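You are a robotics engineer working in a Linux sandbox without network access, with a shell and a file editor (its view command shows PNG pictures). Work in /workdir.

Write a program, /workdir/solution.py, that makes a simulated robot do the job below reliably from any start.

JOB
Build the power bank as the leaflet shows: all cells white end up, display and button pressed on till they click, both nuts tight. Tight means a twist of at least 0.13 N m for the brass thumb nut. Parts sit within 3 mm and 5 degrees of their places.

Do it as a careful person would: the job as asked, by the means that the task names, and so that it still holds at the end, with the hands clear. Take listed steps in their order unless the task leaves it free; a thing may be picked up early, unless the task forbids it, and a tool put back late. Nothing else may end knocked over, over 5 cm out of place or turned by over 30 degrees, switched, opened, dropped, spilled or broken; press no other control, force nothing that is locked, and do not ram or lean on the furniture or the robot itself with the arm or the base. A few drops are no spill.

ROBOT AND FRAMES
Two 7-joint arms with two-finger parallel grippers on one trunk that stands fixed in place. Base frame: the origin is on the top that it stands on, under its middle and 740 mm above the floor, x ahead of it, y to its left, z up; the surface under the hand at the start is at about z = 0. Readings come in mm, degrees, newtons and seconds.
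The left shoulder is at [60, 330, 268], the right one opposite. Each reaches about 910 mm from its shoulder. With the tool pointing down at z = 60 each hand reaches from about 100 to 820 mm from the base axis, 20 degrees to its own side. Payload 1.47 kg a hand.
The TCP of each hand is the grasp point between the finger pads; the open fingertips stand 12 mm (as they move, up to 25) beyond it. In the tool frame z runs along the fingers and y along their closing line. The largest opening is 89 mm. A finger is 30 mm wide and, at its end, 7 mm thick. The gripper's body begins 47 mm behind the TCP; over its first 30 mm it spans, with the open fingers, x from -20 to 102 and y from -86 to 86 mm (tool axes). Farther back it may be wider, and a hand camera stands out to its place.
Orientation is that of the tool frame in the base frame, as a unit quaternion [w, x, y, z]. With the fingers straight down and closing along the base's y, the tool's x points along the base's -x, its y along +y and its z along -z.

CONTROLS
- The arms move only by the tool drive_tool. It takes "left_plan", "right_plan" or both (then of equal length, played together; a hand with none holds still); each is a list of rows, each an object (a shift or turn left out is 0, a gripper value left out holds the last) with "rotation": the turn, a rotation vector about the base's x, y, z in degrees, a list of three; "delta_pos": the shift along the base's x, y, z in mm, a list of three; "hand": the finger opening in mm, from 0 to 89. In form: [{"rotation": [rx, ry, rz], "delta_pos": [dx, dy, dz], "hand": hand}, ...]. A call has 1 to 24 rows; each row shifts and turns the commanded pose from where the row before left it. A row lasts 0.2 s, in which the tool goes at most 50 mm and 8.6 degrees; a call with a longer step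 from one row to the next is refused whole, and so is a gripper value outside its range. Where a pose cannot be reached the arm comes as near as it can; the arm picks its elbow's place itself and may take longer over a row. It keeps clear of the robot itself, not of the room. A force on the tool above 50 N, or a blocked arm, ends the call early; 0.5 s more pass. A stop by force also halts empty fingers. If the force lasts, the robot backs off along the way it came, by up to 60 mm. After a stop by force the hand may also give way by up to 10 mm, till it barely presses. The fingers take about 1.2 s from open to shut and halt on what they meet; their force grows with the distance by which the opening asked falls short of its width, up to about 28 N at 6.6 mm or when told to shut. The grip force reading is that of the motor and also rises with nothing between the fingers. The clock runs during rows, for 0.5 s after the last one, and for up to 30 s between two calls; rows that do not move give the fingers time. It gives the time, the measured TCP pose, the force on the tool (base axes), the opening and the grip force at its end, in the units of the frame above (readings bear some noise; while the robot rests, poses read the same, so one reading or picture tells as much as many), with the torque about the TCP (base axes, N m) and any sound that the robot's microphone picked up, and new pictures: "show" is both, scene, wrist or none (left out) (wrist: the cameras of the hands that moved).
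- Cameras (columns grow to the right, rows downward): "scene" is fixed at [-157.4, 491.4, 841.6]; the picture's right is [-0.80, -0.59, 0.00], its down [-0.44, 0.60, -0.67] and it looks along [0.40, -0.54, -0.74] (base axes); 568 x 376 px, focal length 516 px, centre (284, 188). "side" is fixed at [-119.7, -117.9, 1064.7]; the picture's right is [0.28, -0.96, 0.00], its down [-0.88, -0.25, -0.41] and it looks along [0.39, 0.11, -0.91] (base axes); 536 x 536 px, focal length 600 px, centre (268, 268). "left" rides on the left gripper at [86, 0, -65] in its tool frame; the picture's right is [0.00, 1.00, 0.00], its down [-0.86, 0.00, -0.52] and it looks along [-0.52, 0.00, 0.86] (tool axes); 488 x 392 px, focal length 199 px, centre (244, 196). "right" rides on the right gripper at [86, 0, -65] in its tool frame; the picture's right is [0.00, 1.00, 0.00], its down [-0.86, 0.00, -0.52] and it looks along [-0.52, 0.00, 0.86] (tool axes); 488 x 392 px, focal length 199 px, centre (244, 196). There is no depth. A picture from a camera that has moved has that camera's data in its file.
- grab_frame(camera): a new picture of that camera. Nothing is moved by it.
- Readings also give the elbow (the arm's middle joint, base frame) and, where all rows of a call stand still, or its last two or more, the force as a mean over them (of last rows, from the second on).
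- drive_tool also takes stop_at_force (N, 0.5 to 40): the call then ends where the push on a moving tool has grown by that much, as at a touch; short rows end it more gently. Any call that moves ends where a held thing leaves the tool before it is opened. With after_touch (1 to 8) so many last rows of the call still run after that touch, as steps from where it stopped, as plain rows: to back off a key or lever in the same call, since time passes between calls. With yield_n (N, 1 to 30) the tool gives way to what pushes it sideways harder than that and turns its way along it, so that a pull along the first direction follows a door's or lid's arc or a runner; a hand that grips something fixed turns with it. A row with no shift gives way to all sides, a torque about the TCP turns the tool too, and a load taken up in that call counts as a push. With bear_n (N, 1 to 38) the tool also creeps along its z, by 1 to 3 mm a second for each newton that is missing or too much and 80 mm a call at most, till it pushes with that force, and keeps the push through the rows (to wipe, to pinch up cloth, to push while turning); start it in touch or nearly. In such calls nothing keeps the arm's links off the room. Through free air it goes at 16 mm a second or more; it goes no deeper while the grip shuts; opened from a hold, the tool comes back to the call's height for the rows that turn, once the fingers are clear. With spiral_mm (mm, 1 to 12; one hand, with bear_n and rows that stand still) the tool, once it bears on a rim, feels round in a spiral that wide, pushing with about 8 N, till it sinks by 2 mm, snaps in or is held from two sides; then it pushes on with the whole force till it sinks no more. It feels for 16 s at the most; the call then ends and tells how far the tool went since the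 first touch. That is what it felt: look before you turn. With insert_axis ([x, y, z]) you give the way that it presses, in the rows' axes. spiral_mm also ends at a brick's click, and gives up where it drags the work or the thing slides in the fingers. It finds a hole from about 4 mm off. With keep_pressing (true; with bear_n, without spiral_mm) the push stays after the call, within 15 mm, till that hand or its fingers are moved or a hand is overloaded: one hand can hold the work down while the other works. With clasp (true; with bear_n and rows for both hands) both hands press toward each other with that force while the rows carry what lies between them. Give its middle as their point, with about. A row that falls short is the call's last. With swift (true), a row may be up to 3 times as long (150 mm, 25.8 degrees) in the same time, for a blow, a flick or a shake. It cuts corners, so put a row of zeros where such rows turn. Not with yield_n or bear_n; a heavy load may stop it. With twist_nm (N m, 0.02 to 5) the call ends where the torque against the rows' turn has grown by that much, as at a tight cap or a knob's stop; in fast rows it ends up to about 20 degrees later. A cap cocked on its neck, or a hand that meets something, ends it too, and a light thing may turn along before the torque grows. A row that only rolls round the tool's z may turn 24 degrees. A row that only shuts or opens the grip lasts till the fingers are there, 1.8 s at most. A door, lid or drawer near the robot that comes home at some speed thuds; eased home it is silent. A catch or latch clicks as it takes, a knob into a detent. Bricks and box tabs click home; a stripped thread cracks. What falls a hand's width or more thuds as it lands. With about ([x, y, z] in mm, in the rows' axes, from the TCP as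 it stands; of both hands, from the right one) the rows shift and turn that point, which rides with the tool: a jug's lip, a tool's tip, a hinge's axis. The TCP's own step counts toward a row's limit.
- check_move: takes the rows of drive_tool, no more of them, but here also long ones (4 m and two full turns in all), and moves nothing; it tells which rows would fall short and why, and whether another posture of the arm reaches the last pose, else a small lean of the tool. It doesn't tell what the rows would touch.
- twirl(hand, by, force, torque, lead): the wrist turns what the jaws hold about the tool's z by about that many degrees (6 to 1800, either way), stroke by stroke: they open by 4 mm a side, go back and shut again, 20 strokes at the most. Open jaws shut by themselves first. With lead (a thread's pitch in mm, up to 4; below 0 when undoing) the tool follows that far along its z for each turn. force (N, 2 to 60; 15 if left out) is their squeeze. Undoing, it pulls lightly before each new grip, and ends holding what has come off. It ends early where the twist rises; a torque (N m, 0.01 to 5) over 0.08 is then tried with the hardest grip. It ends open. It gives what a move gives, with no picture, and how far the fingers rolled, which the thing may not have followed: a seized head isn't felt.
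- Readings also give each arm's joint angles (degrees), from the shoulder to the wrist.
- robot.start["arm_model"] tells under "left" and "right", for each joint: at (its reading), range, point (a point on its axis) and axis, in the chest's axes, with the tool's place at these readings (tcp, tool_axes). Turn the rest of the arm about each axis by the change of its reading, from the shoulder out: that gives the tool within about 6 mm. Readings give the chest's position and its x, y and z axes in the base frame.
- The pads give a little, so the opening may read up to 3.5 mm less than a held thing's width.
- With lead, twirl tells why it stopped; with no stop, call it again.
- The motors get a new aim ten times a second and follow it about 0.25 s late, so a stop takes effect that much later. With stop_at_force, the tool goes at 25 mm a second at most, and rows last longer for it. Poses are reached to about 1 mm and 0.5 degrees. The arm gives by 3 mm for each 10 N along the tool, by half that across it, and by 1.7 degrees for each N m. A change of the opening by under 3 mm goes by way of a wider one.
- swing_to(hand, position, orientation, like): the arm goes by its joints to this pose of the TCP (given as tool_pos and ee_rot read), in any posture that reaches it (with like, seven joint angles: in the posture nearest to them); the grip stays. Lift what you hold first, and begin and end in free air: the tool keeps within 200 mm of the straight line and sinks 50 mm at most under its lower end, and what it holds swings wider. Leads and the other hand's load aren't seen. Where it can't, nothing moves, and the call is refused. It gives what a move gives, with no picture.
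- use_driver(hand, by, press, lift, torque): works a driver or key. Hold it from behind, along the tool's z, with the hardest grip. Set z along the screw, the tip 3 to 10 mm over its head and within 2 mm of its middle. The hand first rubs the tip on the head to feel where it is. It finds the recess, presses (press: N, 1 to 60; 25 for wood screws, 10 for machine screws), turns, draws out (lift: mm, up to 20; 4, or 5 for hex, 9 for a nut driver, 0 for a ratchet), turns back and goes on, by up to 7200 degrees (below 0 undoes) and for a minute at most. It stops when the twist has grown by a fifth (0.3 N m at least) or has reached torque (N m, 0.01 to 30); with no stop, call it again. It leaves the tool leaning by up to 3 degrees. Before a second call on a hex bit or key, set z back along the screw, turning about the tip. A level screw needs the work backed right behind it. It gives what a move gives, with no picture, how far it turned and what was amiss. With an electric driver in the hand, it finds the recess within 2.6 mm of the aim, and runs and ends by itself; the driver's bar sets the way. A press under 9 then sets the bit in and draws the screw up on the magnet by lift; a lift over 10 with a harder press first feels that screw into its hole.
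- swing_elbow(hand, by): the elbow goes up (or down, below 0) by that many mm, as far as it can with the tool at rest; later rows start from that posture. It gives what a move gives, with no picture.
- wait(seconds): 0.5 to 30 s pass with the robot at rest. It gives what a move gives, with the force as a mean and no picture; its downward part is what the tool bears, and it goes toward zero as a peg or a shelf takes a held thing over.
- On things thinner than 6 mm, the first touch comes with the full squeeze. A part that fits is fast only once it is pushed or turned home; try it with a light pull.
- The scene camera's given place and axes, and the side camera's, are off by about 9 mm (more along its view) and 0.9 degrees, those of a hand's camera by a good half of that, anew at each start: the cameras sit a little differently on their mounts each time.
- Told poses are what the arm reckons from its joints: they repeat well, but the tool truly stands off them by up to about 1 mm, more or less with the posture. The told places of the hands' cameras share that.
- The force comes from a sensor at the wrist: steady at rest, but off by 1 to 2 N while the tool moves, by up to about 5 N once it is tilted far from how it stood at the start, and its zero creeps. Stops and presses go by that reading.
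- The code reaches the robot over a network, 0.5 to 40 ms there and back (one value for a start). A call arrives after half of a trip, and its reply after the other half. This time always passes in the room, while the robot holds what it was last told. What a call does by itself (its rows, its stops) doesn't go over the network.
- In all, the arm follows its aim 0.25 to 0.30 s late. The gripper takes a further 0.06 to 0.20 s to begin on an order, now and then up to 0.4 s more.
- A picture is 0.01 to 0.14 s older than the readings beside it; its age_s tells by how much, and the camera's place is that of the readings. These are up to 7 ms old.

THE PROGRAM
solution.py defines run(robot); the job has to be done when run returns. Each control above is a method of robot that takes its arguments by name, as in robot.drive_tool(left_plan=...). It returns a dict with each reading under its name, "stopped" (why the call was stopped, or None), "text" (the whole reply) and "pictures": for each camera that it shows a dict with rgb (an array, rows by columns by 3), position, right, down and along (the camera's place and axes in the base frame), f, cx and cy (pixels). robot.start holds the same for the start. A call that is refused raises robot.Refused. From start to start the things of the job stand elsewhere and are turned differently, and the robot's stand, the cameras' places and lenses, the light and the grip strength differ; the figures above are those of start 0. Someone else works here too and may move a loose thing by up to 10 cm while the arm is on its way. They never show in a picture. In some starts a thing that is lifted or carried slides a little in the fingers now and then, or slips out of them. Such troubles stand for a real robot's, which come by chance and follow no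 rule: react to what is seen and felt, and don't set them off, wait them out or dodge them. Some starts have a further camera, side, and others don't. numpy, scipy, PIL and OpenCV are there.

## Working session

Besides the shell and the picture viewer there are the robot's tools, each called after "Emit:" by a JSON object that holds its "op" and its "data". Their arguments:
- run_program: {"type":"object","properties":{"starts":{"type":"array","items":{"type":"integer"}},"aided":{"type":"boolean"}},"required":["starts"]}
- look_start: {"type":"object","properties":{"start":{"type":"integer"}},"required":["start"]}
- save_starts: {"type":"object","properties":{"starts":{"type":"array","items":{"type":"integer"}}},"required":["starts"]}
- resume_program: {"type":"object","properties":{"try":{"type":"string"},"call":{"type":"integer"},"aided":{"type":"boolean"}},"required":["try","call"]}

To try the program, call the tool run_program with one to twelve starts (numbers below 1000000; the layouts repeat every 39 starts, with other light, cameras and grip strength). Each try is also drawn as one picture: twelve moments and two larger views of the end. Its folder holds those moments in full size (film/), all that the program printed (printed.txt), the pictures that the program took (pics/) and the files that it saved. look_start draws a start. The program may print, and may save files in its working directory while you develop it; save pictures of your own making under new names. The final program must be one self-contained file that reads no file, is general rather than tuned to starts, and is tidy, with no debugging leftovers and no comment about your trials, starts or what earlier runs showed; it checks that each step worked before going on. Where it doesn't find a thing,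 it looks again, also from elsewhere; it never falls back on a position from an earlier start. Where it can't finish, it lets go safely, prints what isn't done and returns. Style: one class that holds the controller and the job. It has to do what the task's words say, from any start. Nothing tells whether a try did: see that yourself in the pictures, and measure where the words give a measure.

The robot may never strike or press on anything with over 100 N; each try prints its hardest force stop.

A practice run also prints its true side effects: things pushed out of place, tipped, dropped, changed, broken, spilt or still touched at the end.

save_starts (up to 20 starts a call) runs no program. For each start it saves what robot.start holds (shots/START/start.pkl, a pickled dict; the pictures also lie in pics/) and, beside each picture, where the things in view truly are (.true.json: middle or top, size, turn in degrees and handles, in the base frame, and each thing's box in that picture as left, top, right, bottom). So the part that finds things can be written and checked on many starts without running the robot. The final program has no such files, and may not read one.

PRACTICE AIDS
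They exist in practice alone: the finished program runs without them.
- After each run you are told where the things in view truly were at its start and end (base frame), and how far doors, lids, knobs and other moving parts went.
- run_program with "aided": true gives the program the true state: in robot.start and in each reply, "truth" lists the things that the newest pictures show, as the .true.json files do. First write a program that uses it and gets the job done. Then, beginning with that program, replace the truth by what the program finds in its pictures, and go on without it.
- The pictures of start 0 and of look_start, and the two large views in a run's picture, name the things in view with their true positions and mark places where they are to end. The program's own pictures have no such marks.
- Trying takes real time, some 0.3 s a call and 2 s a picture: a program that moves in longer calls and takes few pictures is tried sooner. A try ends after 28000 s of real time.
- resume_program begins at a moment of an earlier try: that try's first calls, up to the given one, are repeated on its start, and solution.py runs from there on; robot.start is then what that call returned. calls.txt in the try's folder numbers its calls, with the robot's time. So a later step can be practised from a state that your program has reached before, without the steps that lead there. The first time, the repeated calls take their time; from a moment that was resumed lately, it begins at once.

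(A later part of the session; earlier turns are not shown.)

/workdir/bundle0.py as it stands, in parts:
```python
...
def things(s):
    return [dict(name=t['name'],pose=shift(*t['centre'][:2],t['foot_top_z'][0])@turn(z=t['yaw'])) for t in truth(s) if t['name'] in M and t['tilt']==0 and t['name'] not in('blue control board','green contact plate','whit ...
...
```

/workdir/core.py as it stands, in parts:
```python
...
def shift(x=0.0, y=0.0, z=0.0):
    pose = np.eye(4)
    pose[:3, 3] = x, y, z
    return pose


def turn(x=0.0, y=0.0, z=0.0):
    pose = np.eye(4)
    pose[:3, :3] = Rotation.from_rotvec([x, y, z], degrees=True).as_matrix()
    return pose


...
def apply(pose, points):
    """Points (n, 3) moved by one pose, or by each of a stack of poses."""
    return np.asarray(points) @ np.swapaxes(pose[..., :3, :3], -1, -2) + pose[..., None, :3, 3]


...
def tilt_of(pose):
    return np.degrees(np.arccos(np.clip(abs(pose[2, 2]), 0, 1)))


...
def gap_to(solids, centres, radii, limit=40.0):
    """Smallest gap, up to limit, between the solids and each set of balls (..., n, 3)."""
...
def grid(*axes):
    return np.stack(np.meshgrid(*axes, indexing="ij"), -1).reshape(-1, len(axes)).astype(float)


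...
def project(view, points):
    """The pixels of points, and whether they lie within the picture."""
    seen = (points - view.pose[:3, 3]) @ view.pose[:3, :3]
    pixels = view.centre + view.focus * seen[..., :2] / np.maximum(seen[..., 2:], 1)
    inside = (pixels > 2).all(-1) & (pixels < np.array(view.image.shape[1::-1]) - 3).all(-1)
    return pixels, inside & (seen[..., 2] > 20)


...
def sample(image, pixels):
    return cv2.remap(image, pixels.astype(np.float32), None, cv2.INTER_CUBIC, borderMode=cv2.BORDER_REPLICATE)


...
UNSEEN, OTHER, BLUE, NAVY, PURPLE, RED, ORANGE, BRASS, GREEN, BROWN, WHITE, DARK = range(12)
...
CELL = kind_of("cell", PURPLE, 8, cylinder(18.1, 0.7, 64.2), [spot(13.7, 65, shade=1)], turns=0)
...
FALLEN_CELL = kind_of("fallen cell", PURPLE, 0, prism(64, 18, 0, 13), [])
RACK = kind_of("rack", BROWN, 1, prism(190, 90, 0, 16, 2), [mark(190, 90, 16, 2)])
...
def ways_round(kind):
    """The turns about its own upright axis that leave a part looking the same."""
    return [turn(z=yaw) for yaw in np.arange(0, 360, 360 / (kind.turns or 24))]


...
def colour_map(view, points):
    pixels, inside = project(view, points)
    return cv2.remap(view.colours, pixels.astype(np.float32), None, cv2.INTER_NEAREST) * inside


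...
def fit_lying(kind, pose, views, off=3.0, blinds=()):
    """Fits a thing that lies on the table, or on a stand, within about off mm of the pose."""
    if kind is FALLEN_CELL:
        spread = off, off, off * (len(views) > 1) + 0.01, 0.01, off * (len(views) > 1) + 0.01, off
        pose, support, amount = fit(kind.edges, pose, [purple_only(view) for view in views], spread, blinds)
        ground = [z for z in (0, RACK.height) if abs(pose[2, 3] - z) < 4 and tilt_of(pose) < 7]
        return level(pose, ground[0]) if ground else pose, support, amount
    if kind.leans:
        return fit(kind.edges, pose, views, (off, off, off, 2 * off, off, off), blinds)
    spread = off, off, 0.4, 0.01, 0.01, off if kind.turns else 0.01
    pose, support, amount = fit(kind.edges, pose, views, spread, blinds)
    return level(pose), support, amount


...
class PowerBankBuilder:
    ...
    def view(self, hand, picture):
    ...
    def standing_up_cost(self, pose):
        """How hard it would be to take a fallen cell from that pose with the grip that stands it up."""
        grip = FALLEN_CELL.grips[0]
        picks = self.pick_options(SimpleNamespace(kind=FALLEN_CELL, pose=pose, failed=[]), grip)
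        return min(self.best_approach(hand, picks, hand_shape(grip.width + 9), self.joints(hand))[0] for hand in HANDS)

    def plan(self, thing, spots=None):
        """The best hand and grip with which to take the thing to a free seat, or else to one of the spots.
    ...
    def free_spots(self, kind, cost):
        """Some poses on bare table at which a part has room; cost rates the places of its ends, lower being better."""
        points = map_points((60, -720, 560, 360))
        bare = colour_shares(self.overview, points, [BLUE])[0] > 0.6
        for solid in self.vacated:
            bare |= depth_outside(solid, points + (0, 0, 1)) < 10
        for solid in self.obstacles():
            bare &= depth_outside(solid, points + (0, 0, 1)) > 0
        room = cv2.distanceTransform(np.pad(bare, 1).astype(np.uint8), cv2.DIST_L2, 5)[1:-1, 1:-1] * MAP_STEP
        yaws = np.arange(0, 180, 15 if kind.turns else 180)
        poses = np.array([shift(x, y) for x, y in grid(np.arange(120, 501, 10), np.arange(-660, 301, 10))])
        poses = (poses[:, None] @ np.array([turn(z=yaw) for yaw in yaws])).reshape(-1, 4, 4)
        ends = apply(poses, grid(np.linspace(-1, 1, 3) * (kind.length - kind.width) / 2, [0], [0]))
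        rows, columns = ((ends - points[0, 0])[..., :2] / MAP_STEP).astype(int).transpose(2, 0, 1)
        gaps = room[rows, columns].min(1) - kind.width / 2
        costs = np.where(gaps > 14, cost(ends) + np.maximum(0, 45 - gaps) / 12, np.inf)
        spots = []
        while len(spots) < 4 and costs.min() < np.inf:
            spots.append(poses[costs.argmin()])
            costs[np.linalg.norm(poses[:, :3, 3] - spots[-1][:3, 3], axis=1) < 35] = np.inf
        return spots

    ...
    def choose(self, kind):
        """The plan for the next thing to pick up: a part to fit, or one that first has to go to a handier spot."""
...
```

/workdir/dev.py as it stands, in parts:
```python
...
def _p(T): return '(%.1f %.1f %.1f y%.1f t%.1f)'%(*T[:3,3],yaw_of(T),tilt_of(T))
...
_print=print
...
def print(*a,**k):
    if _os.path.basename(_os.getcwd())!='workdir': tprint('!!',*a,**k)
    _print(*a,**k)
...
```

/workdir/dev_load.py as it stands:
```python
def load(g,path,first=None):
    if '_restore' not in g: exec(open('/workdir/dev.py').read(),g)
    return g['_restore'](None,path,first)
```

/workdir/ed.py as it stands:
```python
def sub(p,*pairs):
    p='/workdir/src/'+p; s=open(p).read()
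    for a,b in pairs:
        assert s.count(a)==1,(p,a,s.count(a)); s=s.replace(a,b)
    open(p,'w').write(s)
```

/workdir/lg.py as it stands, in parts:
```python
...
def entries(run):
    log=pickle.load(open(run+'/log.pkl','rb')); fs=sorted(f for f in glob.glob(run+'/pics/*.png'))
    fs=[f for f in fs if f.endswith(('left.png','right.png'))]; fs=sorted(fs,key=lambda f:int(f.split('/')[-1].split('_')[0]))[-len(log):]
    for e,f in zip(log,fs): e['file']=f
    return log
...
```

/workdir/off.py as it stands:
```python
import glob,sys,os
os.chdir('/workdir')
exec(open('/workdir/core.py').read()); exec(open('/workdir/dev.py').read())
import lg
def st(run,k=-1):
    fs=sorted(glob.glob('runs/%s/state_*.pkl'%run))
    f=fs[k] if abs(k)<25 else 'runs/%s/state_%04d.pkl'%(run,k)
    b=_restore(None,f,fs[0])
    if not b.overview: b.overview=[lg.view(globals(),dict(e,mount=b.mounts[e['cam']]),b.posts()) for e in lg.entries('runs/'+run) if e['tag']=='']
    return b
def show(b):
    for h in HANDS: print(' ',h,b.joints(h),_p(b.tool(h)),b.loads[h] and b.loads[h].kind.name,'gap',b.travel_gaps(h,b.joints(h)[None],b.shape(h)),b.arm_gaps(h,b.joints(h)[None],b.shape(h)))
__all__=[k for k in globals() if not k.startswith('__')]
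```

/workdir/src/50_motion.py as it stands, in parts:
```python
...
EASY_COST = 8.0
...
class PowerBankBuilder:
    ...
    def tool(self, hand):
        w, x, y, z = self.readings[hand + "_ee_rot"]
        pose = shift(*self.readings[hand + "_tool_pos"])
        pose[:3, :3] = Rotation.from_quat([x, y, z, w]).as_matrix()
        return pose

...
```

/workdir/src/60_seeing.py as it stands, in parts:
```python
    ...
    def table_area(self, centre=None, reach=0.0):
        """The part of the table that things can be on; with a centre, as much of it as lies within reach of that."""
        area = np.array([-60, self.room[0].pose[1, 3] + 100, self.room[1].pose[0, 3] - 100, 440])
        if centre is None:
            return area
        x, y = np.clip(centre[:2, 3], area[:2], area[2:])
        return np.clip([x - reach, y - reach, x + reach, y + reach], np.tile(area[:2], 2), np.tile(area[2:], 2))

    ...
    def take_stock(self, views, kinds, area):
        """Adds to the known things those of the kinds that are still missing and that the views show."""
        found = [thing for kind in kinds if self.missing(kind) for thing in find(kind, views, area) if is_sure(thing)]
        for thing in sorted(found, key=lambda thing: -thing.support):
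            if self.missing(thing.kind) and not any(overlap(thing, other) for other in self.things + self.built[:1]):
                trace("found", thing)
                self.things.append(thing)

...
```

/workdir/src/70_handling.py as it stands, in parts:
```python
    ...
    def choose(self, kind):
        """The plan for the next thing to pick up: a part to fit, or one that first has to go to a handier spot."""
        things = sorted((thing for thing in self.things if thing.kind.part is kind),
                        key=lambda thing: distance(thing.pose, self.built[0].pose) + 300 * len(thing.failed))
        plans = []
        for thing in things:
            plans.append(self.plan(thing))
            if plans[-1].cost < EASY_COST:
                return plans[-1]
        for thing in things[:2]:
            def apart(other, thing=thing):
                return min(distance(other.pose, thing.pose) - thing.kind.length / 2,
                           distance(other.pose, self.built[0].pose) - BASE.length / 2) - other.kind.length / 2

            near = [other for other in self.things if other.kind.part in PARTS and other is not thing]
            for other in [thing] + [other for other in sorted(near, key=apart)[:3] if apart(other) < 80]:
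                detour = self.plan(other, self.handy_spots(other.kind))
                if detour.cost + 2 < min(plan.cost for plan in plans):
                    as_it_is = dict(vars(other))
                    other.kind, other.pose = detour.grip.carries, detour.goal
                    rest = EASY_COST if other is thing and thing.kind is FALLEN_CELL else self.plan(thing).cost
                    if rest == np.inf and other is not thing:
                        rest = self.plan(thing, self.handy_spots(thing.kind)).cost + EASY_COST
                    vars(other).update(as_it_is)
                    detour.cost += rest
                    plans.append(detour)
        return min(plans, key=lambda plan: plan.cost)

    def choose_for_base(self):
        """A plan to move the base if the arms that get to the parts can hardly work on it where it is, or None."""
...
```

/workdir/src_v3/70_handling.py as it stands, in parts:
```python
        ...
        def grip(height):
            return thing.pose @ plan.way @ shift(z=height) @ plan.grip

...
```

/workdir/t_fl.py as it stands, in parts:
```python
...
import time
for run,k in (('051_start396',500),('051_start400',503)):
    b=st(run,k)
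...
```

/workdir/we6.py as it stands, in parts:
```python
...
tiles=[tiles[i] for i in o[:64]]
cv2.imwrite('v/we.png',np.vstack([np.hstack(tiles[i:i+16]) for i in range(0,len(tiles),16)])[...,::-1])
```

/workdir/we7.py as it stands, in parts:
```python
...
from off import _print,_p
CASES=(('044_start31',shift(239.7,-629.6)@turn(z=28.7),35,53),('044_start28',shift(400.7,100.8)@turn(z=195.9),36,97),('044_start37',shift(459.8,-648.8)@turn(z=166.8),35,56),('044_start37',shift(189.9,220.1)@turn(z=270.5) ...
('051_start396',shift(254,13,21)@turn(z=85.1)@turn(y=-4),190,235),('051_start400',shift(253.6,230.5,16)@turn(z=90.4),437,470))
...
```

```bash
cd /workdir; export OMP_NUM_THREADS=1; cat > we8.py <<'E'
from off import *
from off import _print,_p
CASES=(('044_start31',shift(239.7,-629.6)@turn(z=28.7),35,53),('044_start28',shift(400.7,100.8)@turn(z=195.9),36,60),('044_start37',shift(459.8,-648.8)@turn(z=166.8),35,56),
('051_start396',shift(255.4,14.4,20.9)@turn(z=85.1)@turn(y=-4),210,545),('051_start400',shift(253.6,230.5,16)@turn(z=270.4),437,515))
tiles=[]
ang=np.radians(np.arange(0,360,30))
for run,pose0,a,z in CASES:
    for e in lg.entries('runs/'+run):
        if a<=e['n']<=z:
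            v=lg.view(globals(),e,[])
            pose=pose0
            if not project(v,apply(pose,[(0,0,9),(32.5,0,9),(-32.5,0,9)]))[1].all(): continue
            end=np.sign((v.pose[:3,3]-pose[:3,3])@pose[:3,0])
            mid=np.array([end*32.5,0,9.05]); ray=v.pose[:3,3]-apply(pose,[mid])[0]; facing=end*ray@pose[:3,0]/np.linalg.norm(ray)
            if facing<0.3 or np.linalg.norm(ray)>380 or colour_map(v,apply(pose,[mid])[None])[0,0]==UNSEEN: continue
            rings=np.array([[mid+r*np.array([0,np.cos(t),np.sin(t)]) for t in ang] for r in (1,5.2)])
            c=sample(v.image,project(v,apply(pose,rings))[0]); table=np.median(v.image[v.colours==BLUE],0)
            rel=np.log(np.maximum(c.mean(1),1e-3)/table)
            px=project(v,apply(pose,[mid]))[0][0]; half=13; sc=7
            im=cv2.warpAffine(v.rgb,np.array([[sc,0,sc*(half-px[0])],[0,sc,sc*(half-px[1])]],float),(2*half*sc,)*2,flags=cv2.INTER_CUBIC)
            im=(255*(im/255.)**0.7).astype(np.uint8)
            cv2.putText(im,'%s %d %s'%(run[-3:],e['n'],'WHITE' if end>0 else 'metal'),(2,14),0,0.5,(255,255,0))
            cv2.putText(im,'G%.2f dG%.2f RB%.2f'%(rel[1,1],rel[1,1]-rel[0,1],rel[1,0]-rel[1,2]),(2,176),0,0.45,(0,255,0))
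            tiles.append(im)
_print(len(tiles)); tiles=tiles[:40]
while len(tiles)%8: tiles.append(np.zeros_like(tiles[0]))
cv2.imwrite('v/we.png',np.vstack([np.hstack(tiles[i:i+8]) for i in range(0,len(tiles),8)])[...,::-1])
E
python3 we8.py
```

```text
41
```

View /workdir/v/we.png

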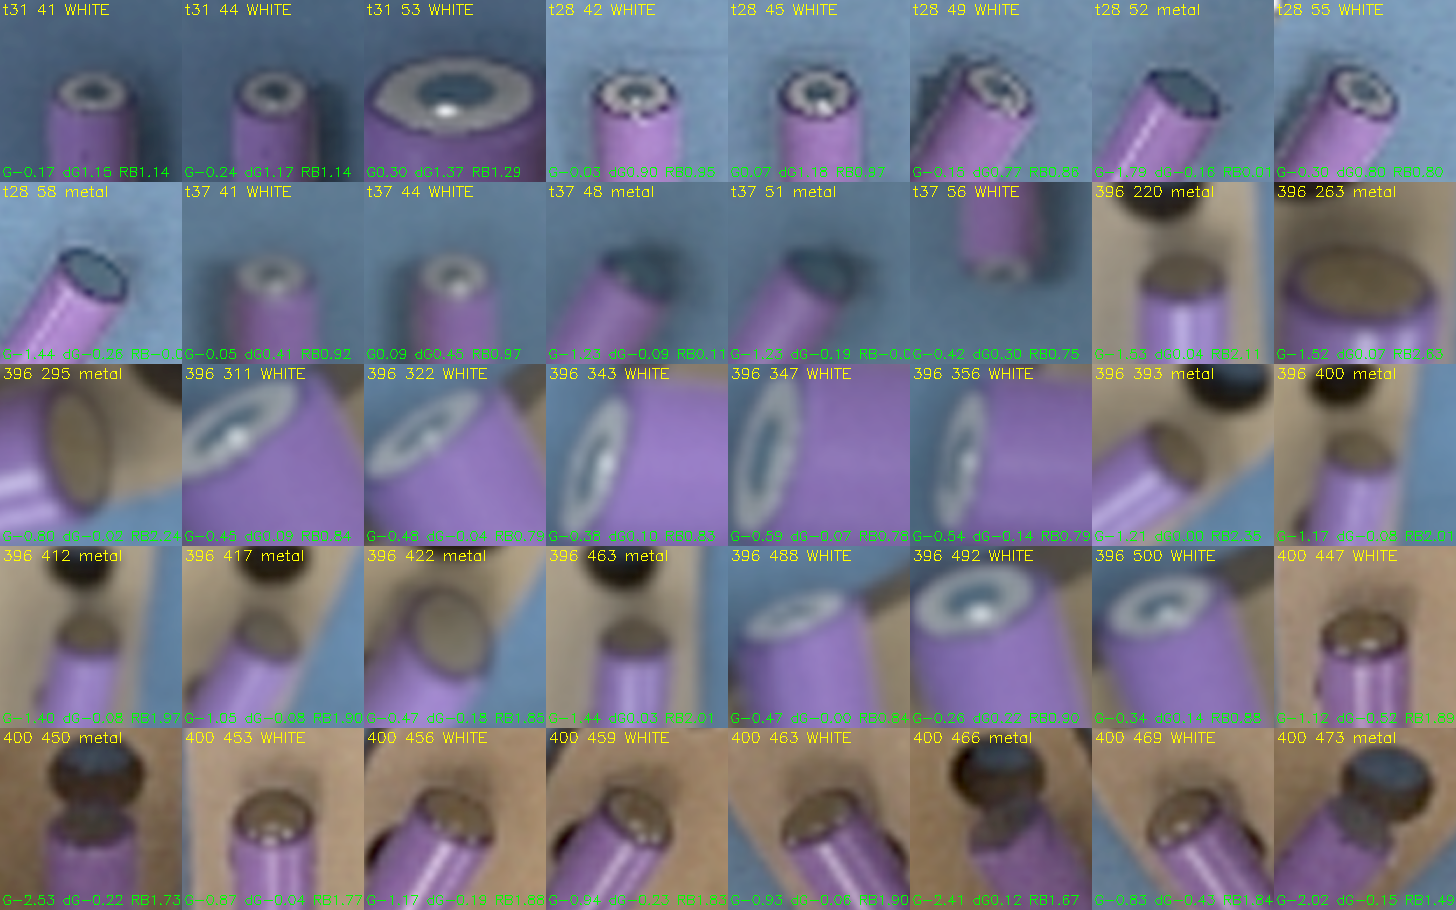

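```bash
cd /workdir; export OMP_NUM_THREADS=1; cat > we9.py <<'E'
from off import *
from off import _print,_p
CASES=(('044_start31',shift(239.7,-629.6)@turn(z=28.7),35,53),('044_start28',shift(400.7,100.8)@turn(z=195.9),36,97),('044_start37',shift(459.8,-648.8)@turn(z=166.8),35,56),
('051_start396',shift(255.4,14.4,20.9)@turn(z=85.1)@turn(y=-4),210,505),('051_start400',shift(253.6,230.5,16)@turn(z=90.4),437,515))
ang=np.radians(np.arange(0,360,30))
for run,pose,a,z in CASES:
    for e in lg.entries('runs/'+run):
        if a<=e['n']<=z:
            v=lg.view(globals(),e,[])
            end=np.sign((v.pose[:3,3]-pose[:3,3])@pose[:3,0])
            mid=np.array([end*32.5,0,9.05]); ray=v.pose[:3,3]-apply(pose,[mid])[0]; facing=end*ray@pose[:3,0]/np.linalg.norm(ray)
            rings=np.array([[mid+r*np.array([0,np.cos(t),np.sin(t)]) for t in ang] for r in (1,5.2)])
            if facing<0.35 or np.linalg.norm(ray)>380 or not colour_map(v,apply(pose,rings)).all(): continue
            c=sample(v.image,project(v,apply(pose,rings))[0]); table=np.median(v.image[v.colours==BLUE],0)
            before=apply(pose,grid(end*np.array([37,41,45]),(-6,0,6),[0]))[None]
            g=np.median(sample(v.image,project(v,before)[0])[0],0)
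            rel=np.log(np.maximum(c.mean(1),1e-3)/g); gt=np.log(g/table)
            _print(run[-3:],e['n'],'WHITE' if end>0 else 'metal','f%.2f d%.0f'%(facing,np.linalg.norm(ray)),'G %.2f dG %.2f RB %.2f | ground G %.2f RB %.2f'%(rel[1,1],rel[1,1]-rel[0,1],rel[1,0]-rel[1,2],gt[1],gt[0]-gt[2]),colour_map(v,before)[0])
E
python3 we9.py
```

```text
t31 41 WHITE f0.56 d295 G 0.35 dG 1.15 RB 1.16 | ground G -0.52 RB -0.02 [2 2 2 2 2 2 2 2 2]
t31 44 WHITE f0.65 d319 G 0.22 dG 1.17 RB 1.17 | ground G -0.47 RB -0.03 [2 2 2 2 2 2 2 2 2]
t31 53 WHITE f0.45 d125 G 0.45 dG 1.37 RB 1.27 | ground G -0.15 RB 0.02 [2 2 2 2 2 2 2 2 2]
t28 42 WHITE f0.56 d289 G -0.19 dG 0.90 RB 0.95 | ground G 0.16 RB 0.00 [2 2 2 2 2 2 2 2 2]
t28 45 WHITE f0.65 d314 G -0.18 dG 1.18 RB 0.94 | ground G 0.25 RB 0.02 [2 2 2 2 2 2 2 2 2]
t28 49 WHITE f0.49 d292 G -0.36 dG 0.77 RB 0.80 | ground G 0.21 RB 0.05 [2 2 2 2 2 2 2 2 2]
t28 52 metal f0.49 d292 G -1.20 dG -0.16 RB -0.04 | ground G -0.59 RB 0.06 [2 2 2 2 2 2 2 2 2]
t28 55 WHITE f0.57 d316 G -0.48 dG 0.80 RB 0.78 | ground G 0.17 RB 0.01 [2 2 2 2 2 2 2 2 2]
t28 58 metal f0.56 d316 G -1.24 dG -0.26 RB -0.04 | ground G -0.19 RB 0.04 [2 2 2 2 2 2 2 2 2]
t28 61 WHITE f0.50 d291 G -0.37 dG 0.73 RB 0.87 | ground G 0.18 RB -0.02 [2 2 2 2 2 2 2 2 2]
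t28 64 WHITE f0.58 d316 G -0.29 dG 0.73 RB 0.93 | ground G 0.18 RB -0.01 [2 2 2 2 2 2 2 2 2]
t28 68 WHITE f0.46 d280 G -0.44 dG 0.30 RB 0.82 | ground G 0.09 RB 0.01 [2 2 2 2 2 2 2 2 2]
t28 71 metal f0.46 d280 G -1.03 dG -0.05 RB 0.06 | ground G -0.29 RB -0.01 [2 2 2 2 2 2 2 2 2]
t28 74 WHITE f0.56 d301 G -0.32 dG 0.72 RB 0.88 | ground G 0.20 RB 0.00 [2 2 2 2 2 2 2 2 2]
t28 84 WHITE f0.39 d306 G -0.28 dG 0.77 RB 0.81 | ground G 0.29 RB -0.05 [2 2 2 2 2 2 2 2 2]
t28 87 metal f0.40 d306 G -1.23 dG -0.13 RB 0.06 | ground G -0.19 RB -0.01 [2 2 2 2 2 2 2 2 2]
t28 90 WHITE f0.51 d279 G -0.40 dG 0.77 RB 0.88 | ground G 0.02 RB 0.02 [2 2 2 2 2 2 2 2 2]
t28 93 metal f0.51 d279 G -1.16 dG -0.19 RB -0.04 | ground G -0.05 RB -0.02 [2 2 2 2 2 2 2 2 2]
t28 97 WHITE f0.41 d342 G -0.36 dG 0.35 RB 0.82 | ground G -0.02 RB 0.00 [2 2 2 2 2 2 2 2 2]
t37 41 WHITE f0.57 d294 G -0.02 dG 0.41 RB 0.94 | ground G -0.02 RB -0.03 [2 2 2 2 2 2 2 2 2]
t37 44 WHITE f0.65 d318 G 0.13 dG 0.45 RB 1.00 | ground G -0.05 RB -0.04 [2 2 2 2 2 2 2 2 2]
t37 48 metal f0.50 d296 G -1.14 dG -0.09 RB 0.16 | ground G -0.10 RB -0.05 [2 2 2 2 2 2 2 2 2]
t37 51 metal f0.58 d320 G -1.18 dG -0.19 RB 0.05 | ground G -0.05 RB -0.07 [2 2 2 2 2 2 2 2 2]
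t37 56 WHITE f0.44 d352 G -0.26 dG 0.30 RB 0.78 | ground G -0.16 RB -0.03 [2 2 2 2 2 2 2 2 2]
396 220 metal f0.53 d268 G -0.69 dG 0.04 RB -0.15 | ground G -0.84 RB 2.26 [ 9  9  9  9  9  9 11 11  9]
396 263 metal f0.47 d169 G -0.30 dG 0.07 RB 0.22 | ground G -1.22 RB 2.41 [ 9  9  9  1  9  9 11  1  9]
396 295 metal f0.40 d179 G -0.20 dG -0.02 RB -0.16 | ground G -0.60 RB 2.40 [ 9  9  9  9  9  9 11  9  9]
396 311 WHITE f0.47 d167 G 0.19 dG 0.09 RB 0.64 | ground G -0.64 RB 0.19 [2 3 3 2 2 2 2 2 2]
396 322 WHITE f0.41 d193 G -0.04 dG -0.04 RB 0.72 | ground G -0.44 RB 0.07 [2 1 2 2 2 2 2 2 2]
396 343 WHITE f0.45 d254 G 0.15 dG 0.10 RB 0.73 | ground G -0.53 RB 0.09 [2 3 2 2 2 2 2 2 2]
396 347 WHITE f0.43 d160 G 0.14 dG -0.07 RB 0.52 | ground G -0.74 RB 0.26 [2 3 2 2 2 2 2 2 2]
396 356 WHITE f0.38 d189 G -0.02 dG -0.14 RB 0.75 | ground G -0.51 RB 0.03 [2 2 2 2 2 2 2 2 2]
396 393 metal f0.49 d295 G -0.58 dG 0.00 RB -0.01 | ground G -0.64 RB 2.36 [ 9  9  9  9  9  9 11  9  9]
396 400 metal f0.61 d377 G -0.47 dG -0.08 RB -0.45 | ground G -0.71 RB 2.46 [9 9 9 9 9 9 9 9 9]
396 412 metal f0.66 d369 G -0.54 dG -0.08 RB -0.29 | ground G -0.86 RB 2.26 [ 9  9  9  9  9  9 11  9  9]
396 417 metal f0.62 d348 G -0.44 dG -0.08 RB -0.43 | ground G -0.60 RB 2.33 [9 9 9 9 9 9 9 9 9]
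396 422 metal f0.78 d290 G -0.10 dG -0.18 RB -0.57 | ground G -0.37 RB 2.42 [9 9 9 9 9 9 9 9 9]
396 463 metal f0.56 d328 G -0.74 dG 0.03 RB -0.27 | ground G -0.70 RB 2.28 [ 9  9  9  9  9  9 11  9  9]
396 488 WHITE f0.40 d262 G 0.02 dG -0.00 RB 0.71 | ground G -0.50 RB 0.14 [2 1 3 2 2 2 2 2 2]
396 492 WHITE f0.64 d186 G 0.66 dG 0.22 RB 0.51 | ground G -0.92 RB 0.38 [ 1 11  3  2  2  2  2  2  2]
396 500 WHITE f0.57 d210 G 0.33 dG 0.14 RB 0.79 | ground G -0.67 RB 0.09 [3 3 3 2 2 2 2 2 2]
400 447 metal f0.59 d277 G -1.40 dG -0.52 RB -0.38 | ground G 0.28 RB 2.27 [9 9 9 9 9 9 9 9 9]
400 450 WHITE f0.60 d277 G -0.38 dG -0.22 RB 0.83 | ground G -2.15 RB 0.90 [11 11  1  3  1 11  9 11  9]
400 453 metal f0.68 d302 G -1.22 dG -0.04 RB -0.45 | ground G 0.35 RB 2.22 [9 9 9 9 9 9 9 9 9]
400 456 metal f0.53 d279 G -1.08 dG -0.19 RB -0.62 | ground G -0.10 RB 2.50 [9 9 9 9 9 9 9 9 9]
400 459 metal f0.60 d304 G -0.89 dG -0.23 RB -0.64 | ground G -0.05 RB 2.47 [9 9 9 9 9 9 9 9 9]
400 463 metal f0.52 d279 G -1.37 dG -0.06 RB -0.34 | ground G 0.44 RB 2.24 [9 9 9 9 9 9 9 9 9]
400 466 WHITE f0.52 d279 G 0.28 dG 0.12 RB 0.87 | ground G -2.69 RB 0.81 [11 11  9 11  3  9  9  9  9]
400 469 metal f0.59 d304 G -1.27 dG -0.43 RB -0.45 | ground G 0.44 RB 2.30 [9 9 9 9 9 9 9 9 9]
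400 473 WHITE f0.49 d286 G -0.23 dG -0.15 RB 0.80 | ground G -1.79 RB 0.70 [ 1  3 11 11  2 11  9 11  9]
400 511 WHITE f0.44 d344 G -0.60 dG -0.04 RB 0.67 | ground G -1.05 RB 0.58 [ 3  3 11  3  2 11  9 11  9]
```

```bash
cd /workdir; export OMP_NUM_THREADS=1; grep -n "STOP\|Trouble\|^--- \|plan fallen" runs/051_start400/trace.txt | cut -c1-140; cat > we10.py <<'E'
from off import *
from off import _print,_p
tiles=[]
for e in lg.entries('runs/051_start400'):
    if 505<=e['n']<=570:
        v=lg.view(globals(),e,[])
        for P in ((253.6,231,25),(461,80,60),(301.8,-89.2,70)):
            px,ins=project(v,np.array([P],float))
            d=np.linalg.norm(v.pose[:3,3]-P)
            if not ins[0] or np.linalg.norm(v.tool[:2,3]-P[:2])>120: continue
            px=px[0]; half=45*199/d; sc=110/half
            im=cv2.warpAffine(v.rgb,np.array([[sc,0,sc*(half-px[0])],[0,sc,sc*(half-px[1])]],float),(220,220),flags=cv2.INTER_CUBIC)
            im=(255*(im/255.)**0.7).astype(np.uint8)
            cv2.putText(im,'%d %s'%(e['n'],P[0]),(2,14),0,0.5,(255,255,0)); tiles.append(im)
while len(tiles)%6: tiles.append(np.zeros_like(tiles[0]))
cv2.imwrite('v/we.png',np.vstack([np.hstack(tiles[i:i+6]) for i in range(0,len(tiles),6)])[...,::-1])
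E
python3 we10.py
```

```text
27:--- base 101 191.0 cpu 65
30:--- contact plate 101 191.0 cpu 65
48:--- cell holder 138 265.0 cpu 67
54:  STOP 158 drive_tool stopped in row 8 (right hand): the held thing left the tool; the commanded pose is now the measured one
55:!! Trouble: stopped in row 8 (right hand): the held thing left the tool; the commanded pose is now the measured one.
86:--- cell 222 399.5 cpu 72
104:--- cell 255 446.8 cpu 78
122:--- cell 287 491.5 cpu 83
140:--- cell 319 534.1 cpu 87
158:--- cell 352 578.6 cpu 91
176:--- cell 387 627.5 cpu 97
195:--- cell 420 673.8 cpu 103
201:  STOP 436 drive_tool stopped in row 8 (right hand): the held thing left the tool; the commanded pose is now the measured one
202:!! Trouble: stopped in row 8 (right hand): the held thing left the tool; the commanded pose is now the measured one.
231:--- cell 503 821.5 cpu 156
232:  plan fallen cell left 23.11 27.2 45.0 18.2 [240. -80.]
256:--- cell cap 568 947.0 cpu 184
276:--- spacer 603 993.7 cpu 186
296:--- spacer 639 1040.4 cpu 189
319:--- control board 675 1086.9 cpu 192
337:--- button 711 1134.3 cpu 194
355:--- display 742 1173.6 cpu 197
375:--- case 828 1303.9 cpu 203
393:--- lid 862 1350.5 cpu 205
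399:  STOP 877 drive_tool stopped in row 8 (left hand): the held thing left the tool; the commanded pose is now the measured one
400:!! Trouble: stopped in row 8 (left hand): the held thing left the tool; the commanded pose is now the measured one.
424:--- thumb nut 920 1426.1 cpu 210
441:  STOP 950 twirl the twist at the wrist rose to the torque asked for
443:  STOP 952 drive_tool stopped in row 7 (left hand): the torque grew by the amount asked; the commanded pose is now the measured one
448:--- thumb nut 956 1621.4 cpu 213
465:  STOP 988 twirl the twist at the wrist rose to the torque asked for
467:  STOP 990 drive_tool stopped in row 3 (left hand): the torque grew by the amount asked; the commanded pose is now the measured one
475:(-0.3 0.0)(-0.3 0.0)  STOP 1010 drive_tool stopped in row 15 (left hand): the torque grew by the amount asked; the commanded pose is now
479:(-0.3 -0.0)  STOP 1027 drive_tool stopped in row 3 (left hand): the torque grew by the amount asked; the commanded pose is now the measu
```

View /workdir/v/we.png

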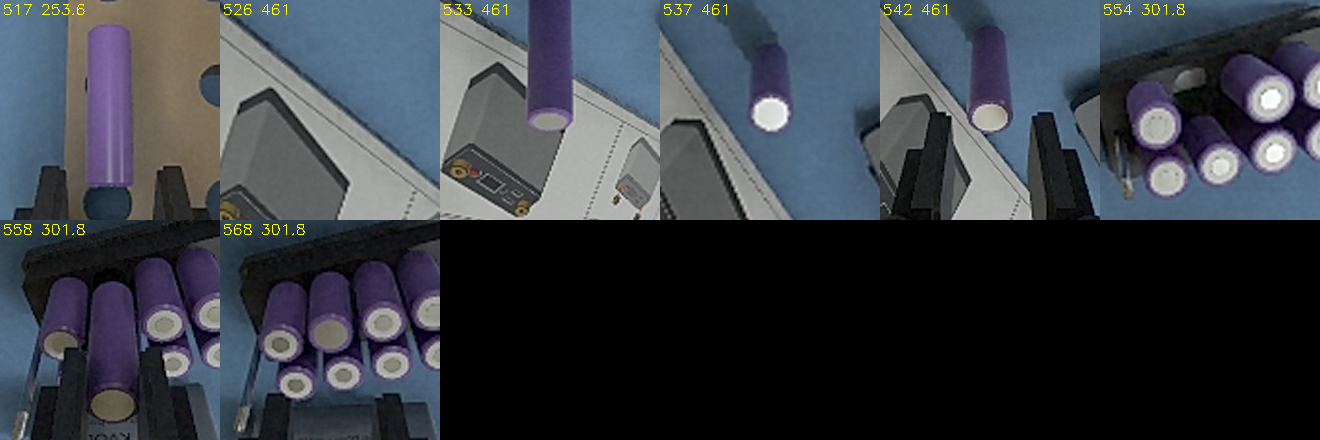

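```bash
cd /workdir; export OMP_NUM_THREADS=1; sed -n 195,200p runs/051_start400/trace.txt | cut -c1-140; cat > we10.py <<'E'
from off import *
from off import _print,_p
tiles=[]
for e in lg.entries('runs/051_start400'):
    if 421<=e['n']<=515:
        v=lg.view(globals(),e,[])
        P=np.array((253.6,231,25.))
        px,ins=project(v,np.array([P],float))
        d=np.linalg.norm(v.pose[:3,3]-P)
        if not ins[0] or d>360: continue
        px=px[0]; half=55*199/d; sc=140/half
        im=cv2.warpAffine(v.rgb,np.array([[sc,0,sc*(half-px[0])],[0,sc,sc*(half-px[1])]],float),(280,280),flags=cv2.INTER_CUBIC)
        im=(255*(im/255.)**0.7).astype(np.uint8)
        q=(project(v,np.array([P+(0,38,0)]))[0][0]-px+half)*sc
        cv2.circle(im,tuple(q.round().astype(int).tolist()),2,(0,255,0),-1)
        cv2.putText(im,'%d'%(e['n']),(2,14),0,0.5,(255,255,0)); tiles.append(im)
tiles=tiles[:20]
while len(tiles)%5: tiles.append(np.zeros_like(tiles[0]))
cv2.imwrite('v/we.png',np.vstack([np.hstack(tiles[i:i+5]) for i in range(0,len(tiles),5)])[...,::-1])
E
python3 we10.py
```

```text
--- cell 420 673.8 cpu 103
  plan cell right 6.0 27.2 0.0 18.2 None
  refit cell (254.2 267.7 -0.1 y-1.6 t0.0) [-0.30 0.27 0.01|0.00 0.00 0.00] 0.60/47
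  refit cell (254.3 267.6 -0.2 y-1.6 t0.0) [0.08 -0.07 -0.11|0.00 0.00 -0.00] 0.72/120
  down [-0.18  0.2  -0.21]
  grip -0.21 17.9 [0.  0.2 0.3]
```

View /workdir/v/we.png

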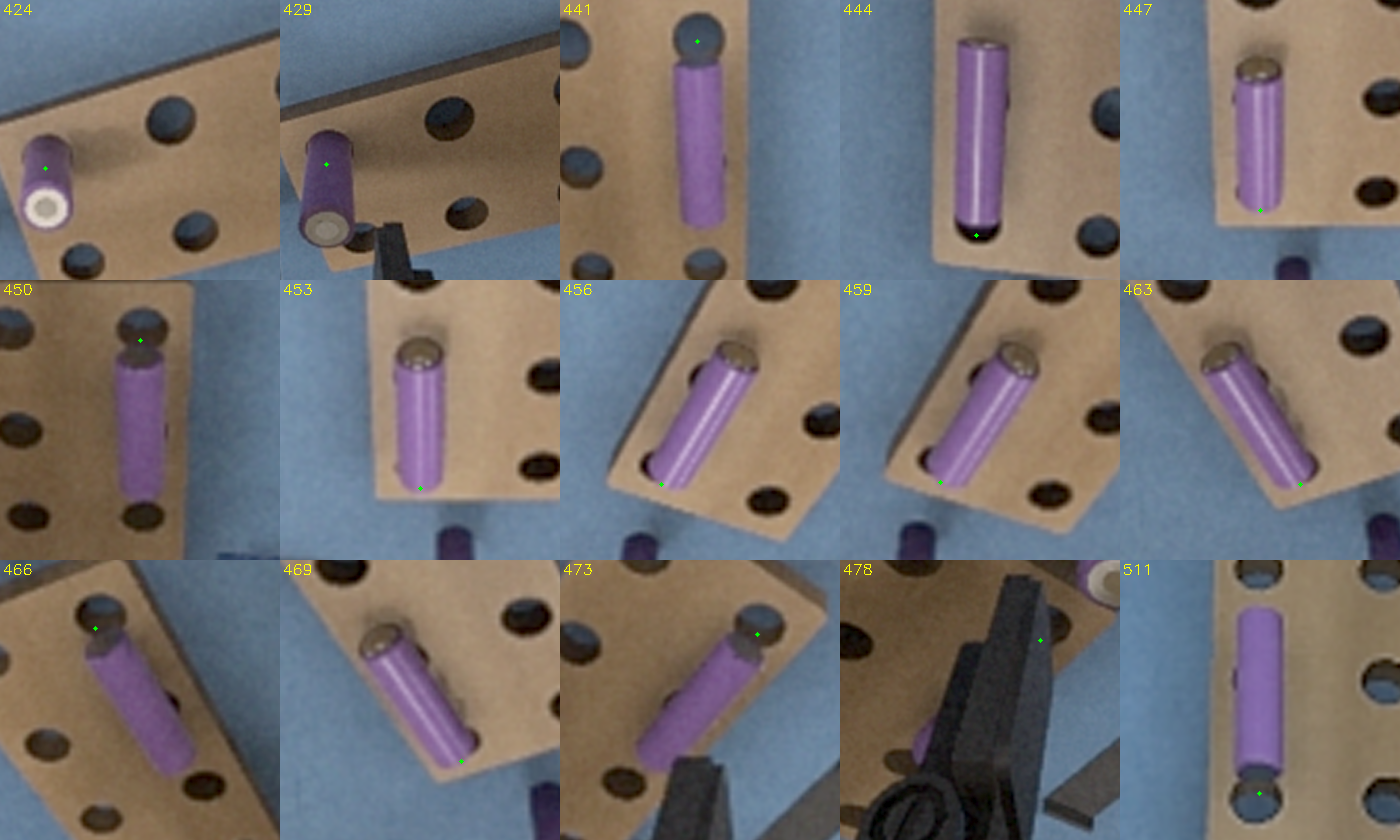

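```bash
cd /workdir; export OMP_NUM_THREADS=1; python3 - <<'E'
from ed import sub
sub('70_handling.py',
('''        spots = []
        while len(spots) < 4''','''        if kind is FALLEN_CELL:
            some = np.argsort(costs + self.random.uniform(0, 25, len(costs)))[:60]
            poses, costs = poses[some], costs[some]
            costs += [np.mean([min(self.standing_up_cost(pose @ way), 30) for way in ways_round(kind)]) for pose in poses]
        spots = []
        while len(spots) < 4'''))
E
sed -i 's/            costs += \[np.mean(\[min(self.standing_up_cost(pose @ way), 30) for way in ways_round(kind)\]) for pose in poses\]/            costs += np.mean([[min(self.standing_up_cost(p @ way), 30) for p in poses] for way in ways_round(kind)], 0)/' src/70_handling.py
./build.sh exp_run.py;  awk 'length>120' core.py | grep -v trace; cat > t_fl.py <<'E'
from off import *
from off import _print,_p
import time
run,k=sys.argv[1],int(sys.argv[2])
b=st(run,k)
if not any(t.kind is FALLEN_CELL for t in b.things):
    rack=[t for t in b.things if t.kind is RACK][0]
    b.things=[t for t in b.things if t.kind is not CELL]+[SimpleNamespace(kind=FALLEN_CELL,pose=rack.pose@shift(40,20,16)@turn(z=20),failed=[])]
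for t in b.things: t.ends_known=False
f=[t for t in b.things if t.kind is FALLEN_CELL][0]
def say(tag,p,t0): _print(run[-3:],tag,p.cost<np.inf and (p.thing.kind.name,p.hand,round(p.cost,1),round(tilt_of(p.grip.pose)),p.grip.carries.name,_p(p.goal)),round(time.time()-t0,1))
t0=time.time(); plan=b.choose(CELL); say(_p(f.pose),plan,t0)
if plan.cost<np.inf and plan.thing is f:
  for yaw in (0,180):
    f.pose=plan.goal@turn(z=yaw); f.ends_known=True
    t0=time.time(); say('   %d'%yaw,b.choose(CELL),t0)
E
nproc; for r in 396:500 400:503; do python3 t_fl.py 051_start${r%:*} ${r#*:} > /tmp/fl_${r%:*}.txt 2>&1 & done; for s in 392 395 398 399 401 403 404 405 407 409; do python3 t_fl.py 051_start$s 9 > /tmp/fl_$s.txt 2>&1 & done; wait; cat /tmp/fl_*.txt | sed 's/np.float64//g'
```

```text
2057 solution.py
1
Still running in the background as job /tmp/bash_jobs.1000/0b3657c1fb7e (pid 13275).
```

```bash
cd /workdir; cat /tmp/fl_*.txt | sed 's/np.float64//g'; ps aux | grep t_fl | head -14 | cut -c1-130
```

```text
392 (261.4 -117.7 16.6 y110.2 t0.0) ('fallen cell', 'left', (27.9), 0, 'fallen cell', '(490.0 -40.0 0.0 y105.0 t0.0)') 174.6
392    0 ('fallen cell', 'left', (8.7), 45, 'cell', '(300.0 -10.0 0.0 y45.0 t0.0)') 136.8
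392    180 ('fallen cell', 'right', (9.8), 45, 'cell', '(470.0 100.0 0.0 y-60.0 t0.0)') 134.8
396 (255.4 14.4 20.9 y-94.9 t3.7) ('fallen cell', 'right', (25.1), 0, 'fallen cell', '(450.0 20.0 0.0 y-105.0 t0.0)') 111.5
396    0 ('fallen cell', 'right', (9.7), 45, 'cell', '(160.0 -80.0 0.0 y-120.0 t0.0)') 105.2
396    180 ('fallen cell', 'left', (12.0), 45, 'cell', '(480.0 100.0 0.0 y-15.0 t0.0)') 177.7
398 (261.9 182.1 16.7 y109.9 t0.0) ('case', 'right', (27.9), 0, 'case', '(170.0 30.0 0.0 y105.0 t0.0)') 380.7
399 (262.8 183.0 16.9 y110.0 t0.0) ('fallen cell', 'right', (28.3), 0, 'fallen cell', '(440.0 10.0 0.0 y90.0 t0.0)') 281.4
399    0 ('fallen cell', 'left', (8.9), 45, 'cell', '(490.0 -50.0 0.0 y60.0 t0.0)') 140.7
399    180 ('fallen cell', 'right', (7.7), 45, 'cell', '(400.0 50.0 0.0 y-75.0 t0.0)') 70.2
400 (253.6 231.0 16.0 y90.4 t0.0) ('fallen cell', 'right', (31.4), 0, 'fallen cell', '(460.0 70.0 0.0 y105.0 t0.0)') 278.1
400    0 ('fallen cell', 'left', (9.9), 45, 'cell', '(230.0 -60.0 0.0 y90.0 t0.0)') 173.2
400    180 ('case', 'left', (27.4), 0, 'case', '(340.0 -200.0 0.0 y75.0 t0.0)') 96.5
401 (257.9 182.2 16.4 y110.1 t0.0) ('case', 'right', (30.3), 0, 'case', '(470.0 -60.0 0.0 y-90.0 t0.0)') 378.1
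403 (262.8 183.2 16.5 y109.9 t0.0) ('button', 'right', (30.4), 0, 'button', '(190.0 -10.0 0.0 y165.0 t0.0)') 245.2
404 (675.0 398.9 16.8 y20.0 t0.0) False 78.1
405 (259.9 183.0 15.4 y109.5 t0.0) ('fallen cell', 'right', (29.9), 0, 'fallen cell', '(470.0 -20.0 0.0 y120.0 t0.0)') 302.6
405    0 ('fallen cell', 'right', (10.3), 45, 'cell', '(370.0 40.0 0.0 y150.0 t0.0)') 166.4
405    180 ('fallen cell', 'right', (25.8), 0, 'fallen cell', '(190.0 30.0 0.0 y45.0 t0.0)') 68.4
407 (207.7 232.5 16.4 y110.0 t0.0) ('fallen cell', 'right', (31.5), 0, 'fallen cell', '(350.0 -230.0 0.0 y120.0 t0.0)') 173.8
407    0 ('fallen cell', 'right', (9.9), 45, 'cell', '(310.0 -90.0 0.0 y150.0 t0.0)') 235.1
407    180 ('fallen cell', 'right', (25.9), 0, 'fallen cell', '(410.0 70.0 0.0 y90.0 t0.0)') 100.9
agent    13334  0.0  0.0   4148  2580 ?        R    04:30   0:00 grep t_fl
```

```bash
cd /workdir; export OMP_NUM_THREADS=1; pkill -f t_fl.py; python3 - <<'E'
from ed import sub
sub('70_handling.py',
('''                    plans.append(detour)
''','''                    plans.append(detour)
                    if thing.kind is FALLEN_CELL and detour.cost < 5 * EASY_COST:
                        break
'''))
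E
./build.sh exp_run.py; grep -n "found rack\|found tray" runs/051*/trace.txt | cut -c1-120; python3 t_fl.py 051_start403 9 | sed 's/np.float64//g'; python3 - <<'E'
import json
t=json.load(open('/workdir/shots/14/pics/000_scene.true.json')) if True else 0
for x in (t if isinstance(t,list) else t.get('things',[])):
    if 'rack' in str(x) or 'tray' in str(x): print(str(x)[:200])
E
```

```text
2059 solution.py
runs/051_start392/trace.txt:15:  found tray (395.6 63.7 1.4 y90.0 t0.0) 0.49 0.87
runs/051_start392/trace.txt:22:  found rack (280.3 -158.4 0.9 y89.0 t0.0) 0.39 0.62
runs/051_start395/trace.txt:8:  found rack (228.1 192.8 0.1 y90.1 t0.0) 0.58 0.59
runs/051_start395/trace.txt:20:  found tray (346.1 394.6 0.4 y89.2 t0.0) 0.40 0.62
runs/051_start396/trace.txt:9:  found tray (396.6 160.6 1.1 y90.3 t0.0) 0.55 0.84
runs/051_start396/trace.txt:20:  found rack (278.1 -58.5 0.5 y90.5 t0.0) 0.35 0.55
runs/051_start398/trace.txt:9:  found tray (397.8 363.1 -1.3 y89.7 t0.0) 0.57 0.90
runs/051_start398/trace.txt:13:  found rack (282.3 141.0 0.3 y89.8 t0.0) 0.53 0.65
runs/051_start399/trace.txt:11:  found tray (398.8 367.0 -0.3 y90.4 t0.0) 0.62 0.85
runs/051_start399/trace.txt:17:  found rack (282.1 143.8 1.8 y89.8 t0.0) 0.46 0.68
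runs/051_start400/trace.txt:13:  found rack (228.3 192.6 0.8 y89.9 t0.0) 0.57 0.62
runs/051_start400/trace.txt:22:  found tray (346.4 396.1 0.2 y89.5 t0.0) 0.38 0.62
runs/051_start401/trace.txt:5:  found tray (396.6 362.7 1.5 y89.8 t0.0) 0.62 0.89
runs/051_start401/trace.txt:17:  found rack (278.4 141.2 1.3 y89.9 t0.0) 0.48 0.65
runs/051_start403/trace.txt:13:  found rack (281.2 143.8 0.6 y90.3 t0.0) 0.53 0.62
runs/051_start403/trace.txt:14:  found tray (391.7 366.2 -0.7 y90.4 t0.0) 0.51 0.88
runs/051_start404/trace.txt:13:  found tray (395.8 359.3 1.0 y89.6 t0.0) 0.50 0.88
runs/051_start404/trace.txt:21:  found rack (635.5 380.1 0.4 y-0.6 t0.0) 0.41 0.46
runs/051_start405/trace.txt:3:  found tray (394.3 363.1 0.5 y89.7 t0.0) 0.64 0.93
runs/051_start405/trace.txt:16:  found rack (280.0 141.7 -0.4 y89.7 t0.0) 0.47 0.60
runs/051_start407/trace.txt:17:  found rack (227.3 193.5 0.5 y89.8 t0.0) 0.46 0.60
runs/051_start407/trace.txt:21:  found tray (347.1 395.5 0.0 y87.5 t0.0) 0.34 0.62
runs/051_start409/trace.txt:11:  found tray (397.2 164.0 -0.2 y90.7 t0.0) 0.59 0.90
runs/051_start409/trace.txt:17:  found rack (281.0 -57.4 -1.2 y90.2 t0.0) 0.42 0.60
403 (262.8 183.2 16.5 y109.9 t0.0) ('fallen cell', 'right', (30.9), 0, 'fallen cell', '(210.0 0.0 0.0 y15.0 t0.0)') 17.7
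403    0 ('fallen cell', 'left', (9.0), 45, 'cell', '(360.0 10.0 0.0 y15.0 t0.0)') 7.8
403    180 ('fallen cell', 'right', (27.0), 0, 'fallen cell', '(340.0 -20.0 0.0 y90.0 t0.0)') 7.2
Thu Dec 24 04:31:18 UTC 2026
```

```bash
cd /workdir; export OMP_NUM_THREADS=1; python3 - <<'E'
from ed import sub
sub('60_seeing.py',
('''        for thing in sorted(found, key=lambda thing: -thing.support):
''','''        found = [thing for thing in found if gap_to(self.room, thing.pose[None, :3, 3] + (0, 0, 5), 0) > -25]
        for thing in sorted(found, key=lambda thing: -thing.support):
'''))
E
./build.sh exp_run.py; python3 - <<'E'
from off import *
from off import _print,_p
b=st('051_start404',0)
_print([(t.kind.name[:5],round(float(gap_to(b.room,t.pose[None,:3,3]+(0,0,5),0)))) for t in b.things])
b.things=[t for t in b.things if t.kind is not RACK]; b.take_stock(b.overview,[RACK],b.table_area()); _print(_p(b.things[-1].pose),b.things[-1].kind.name)
E
cp -r src src_v6
```

```text
2060 solution.py
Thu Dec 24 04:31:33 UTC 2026
[('conta', 40), ('cell ', 40), ('space', 40), ('thumb', 40), ('cell', 40), ('lid', 40), ('case', 40), ('cell', 40), ('base', 40), ('butto', 40), ('contr', 40), ('space', 40), ('tray', 40), ('displ', 40), ('cell ', 40), ('thumb', 40), ('cell', 40), ('cell', 40), ('cell', 40), ('cell', 40), ('rack', -62), ('cell', 40), ('cell', 40)]
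(282.2 142.6 0.4 y90.0 t0.0) rack
```

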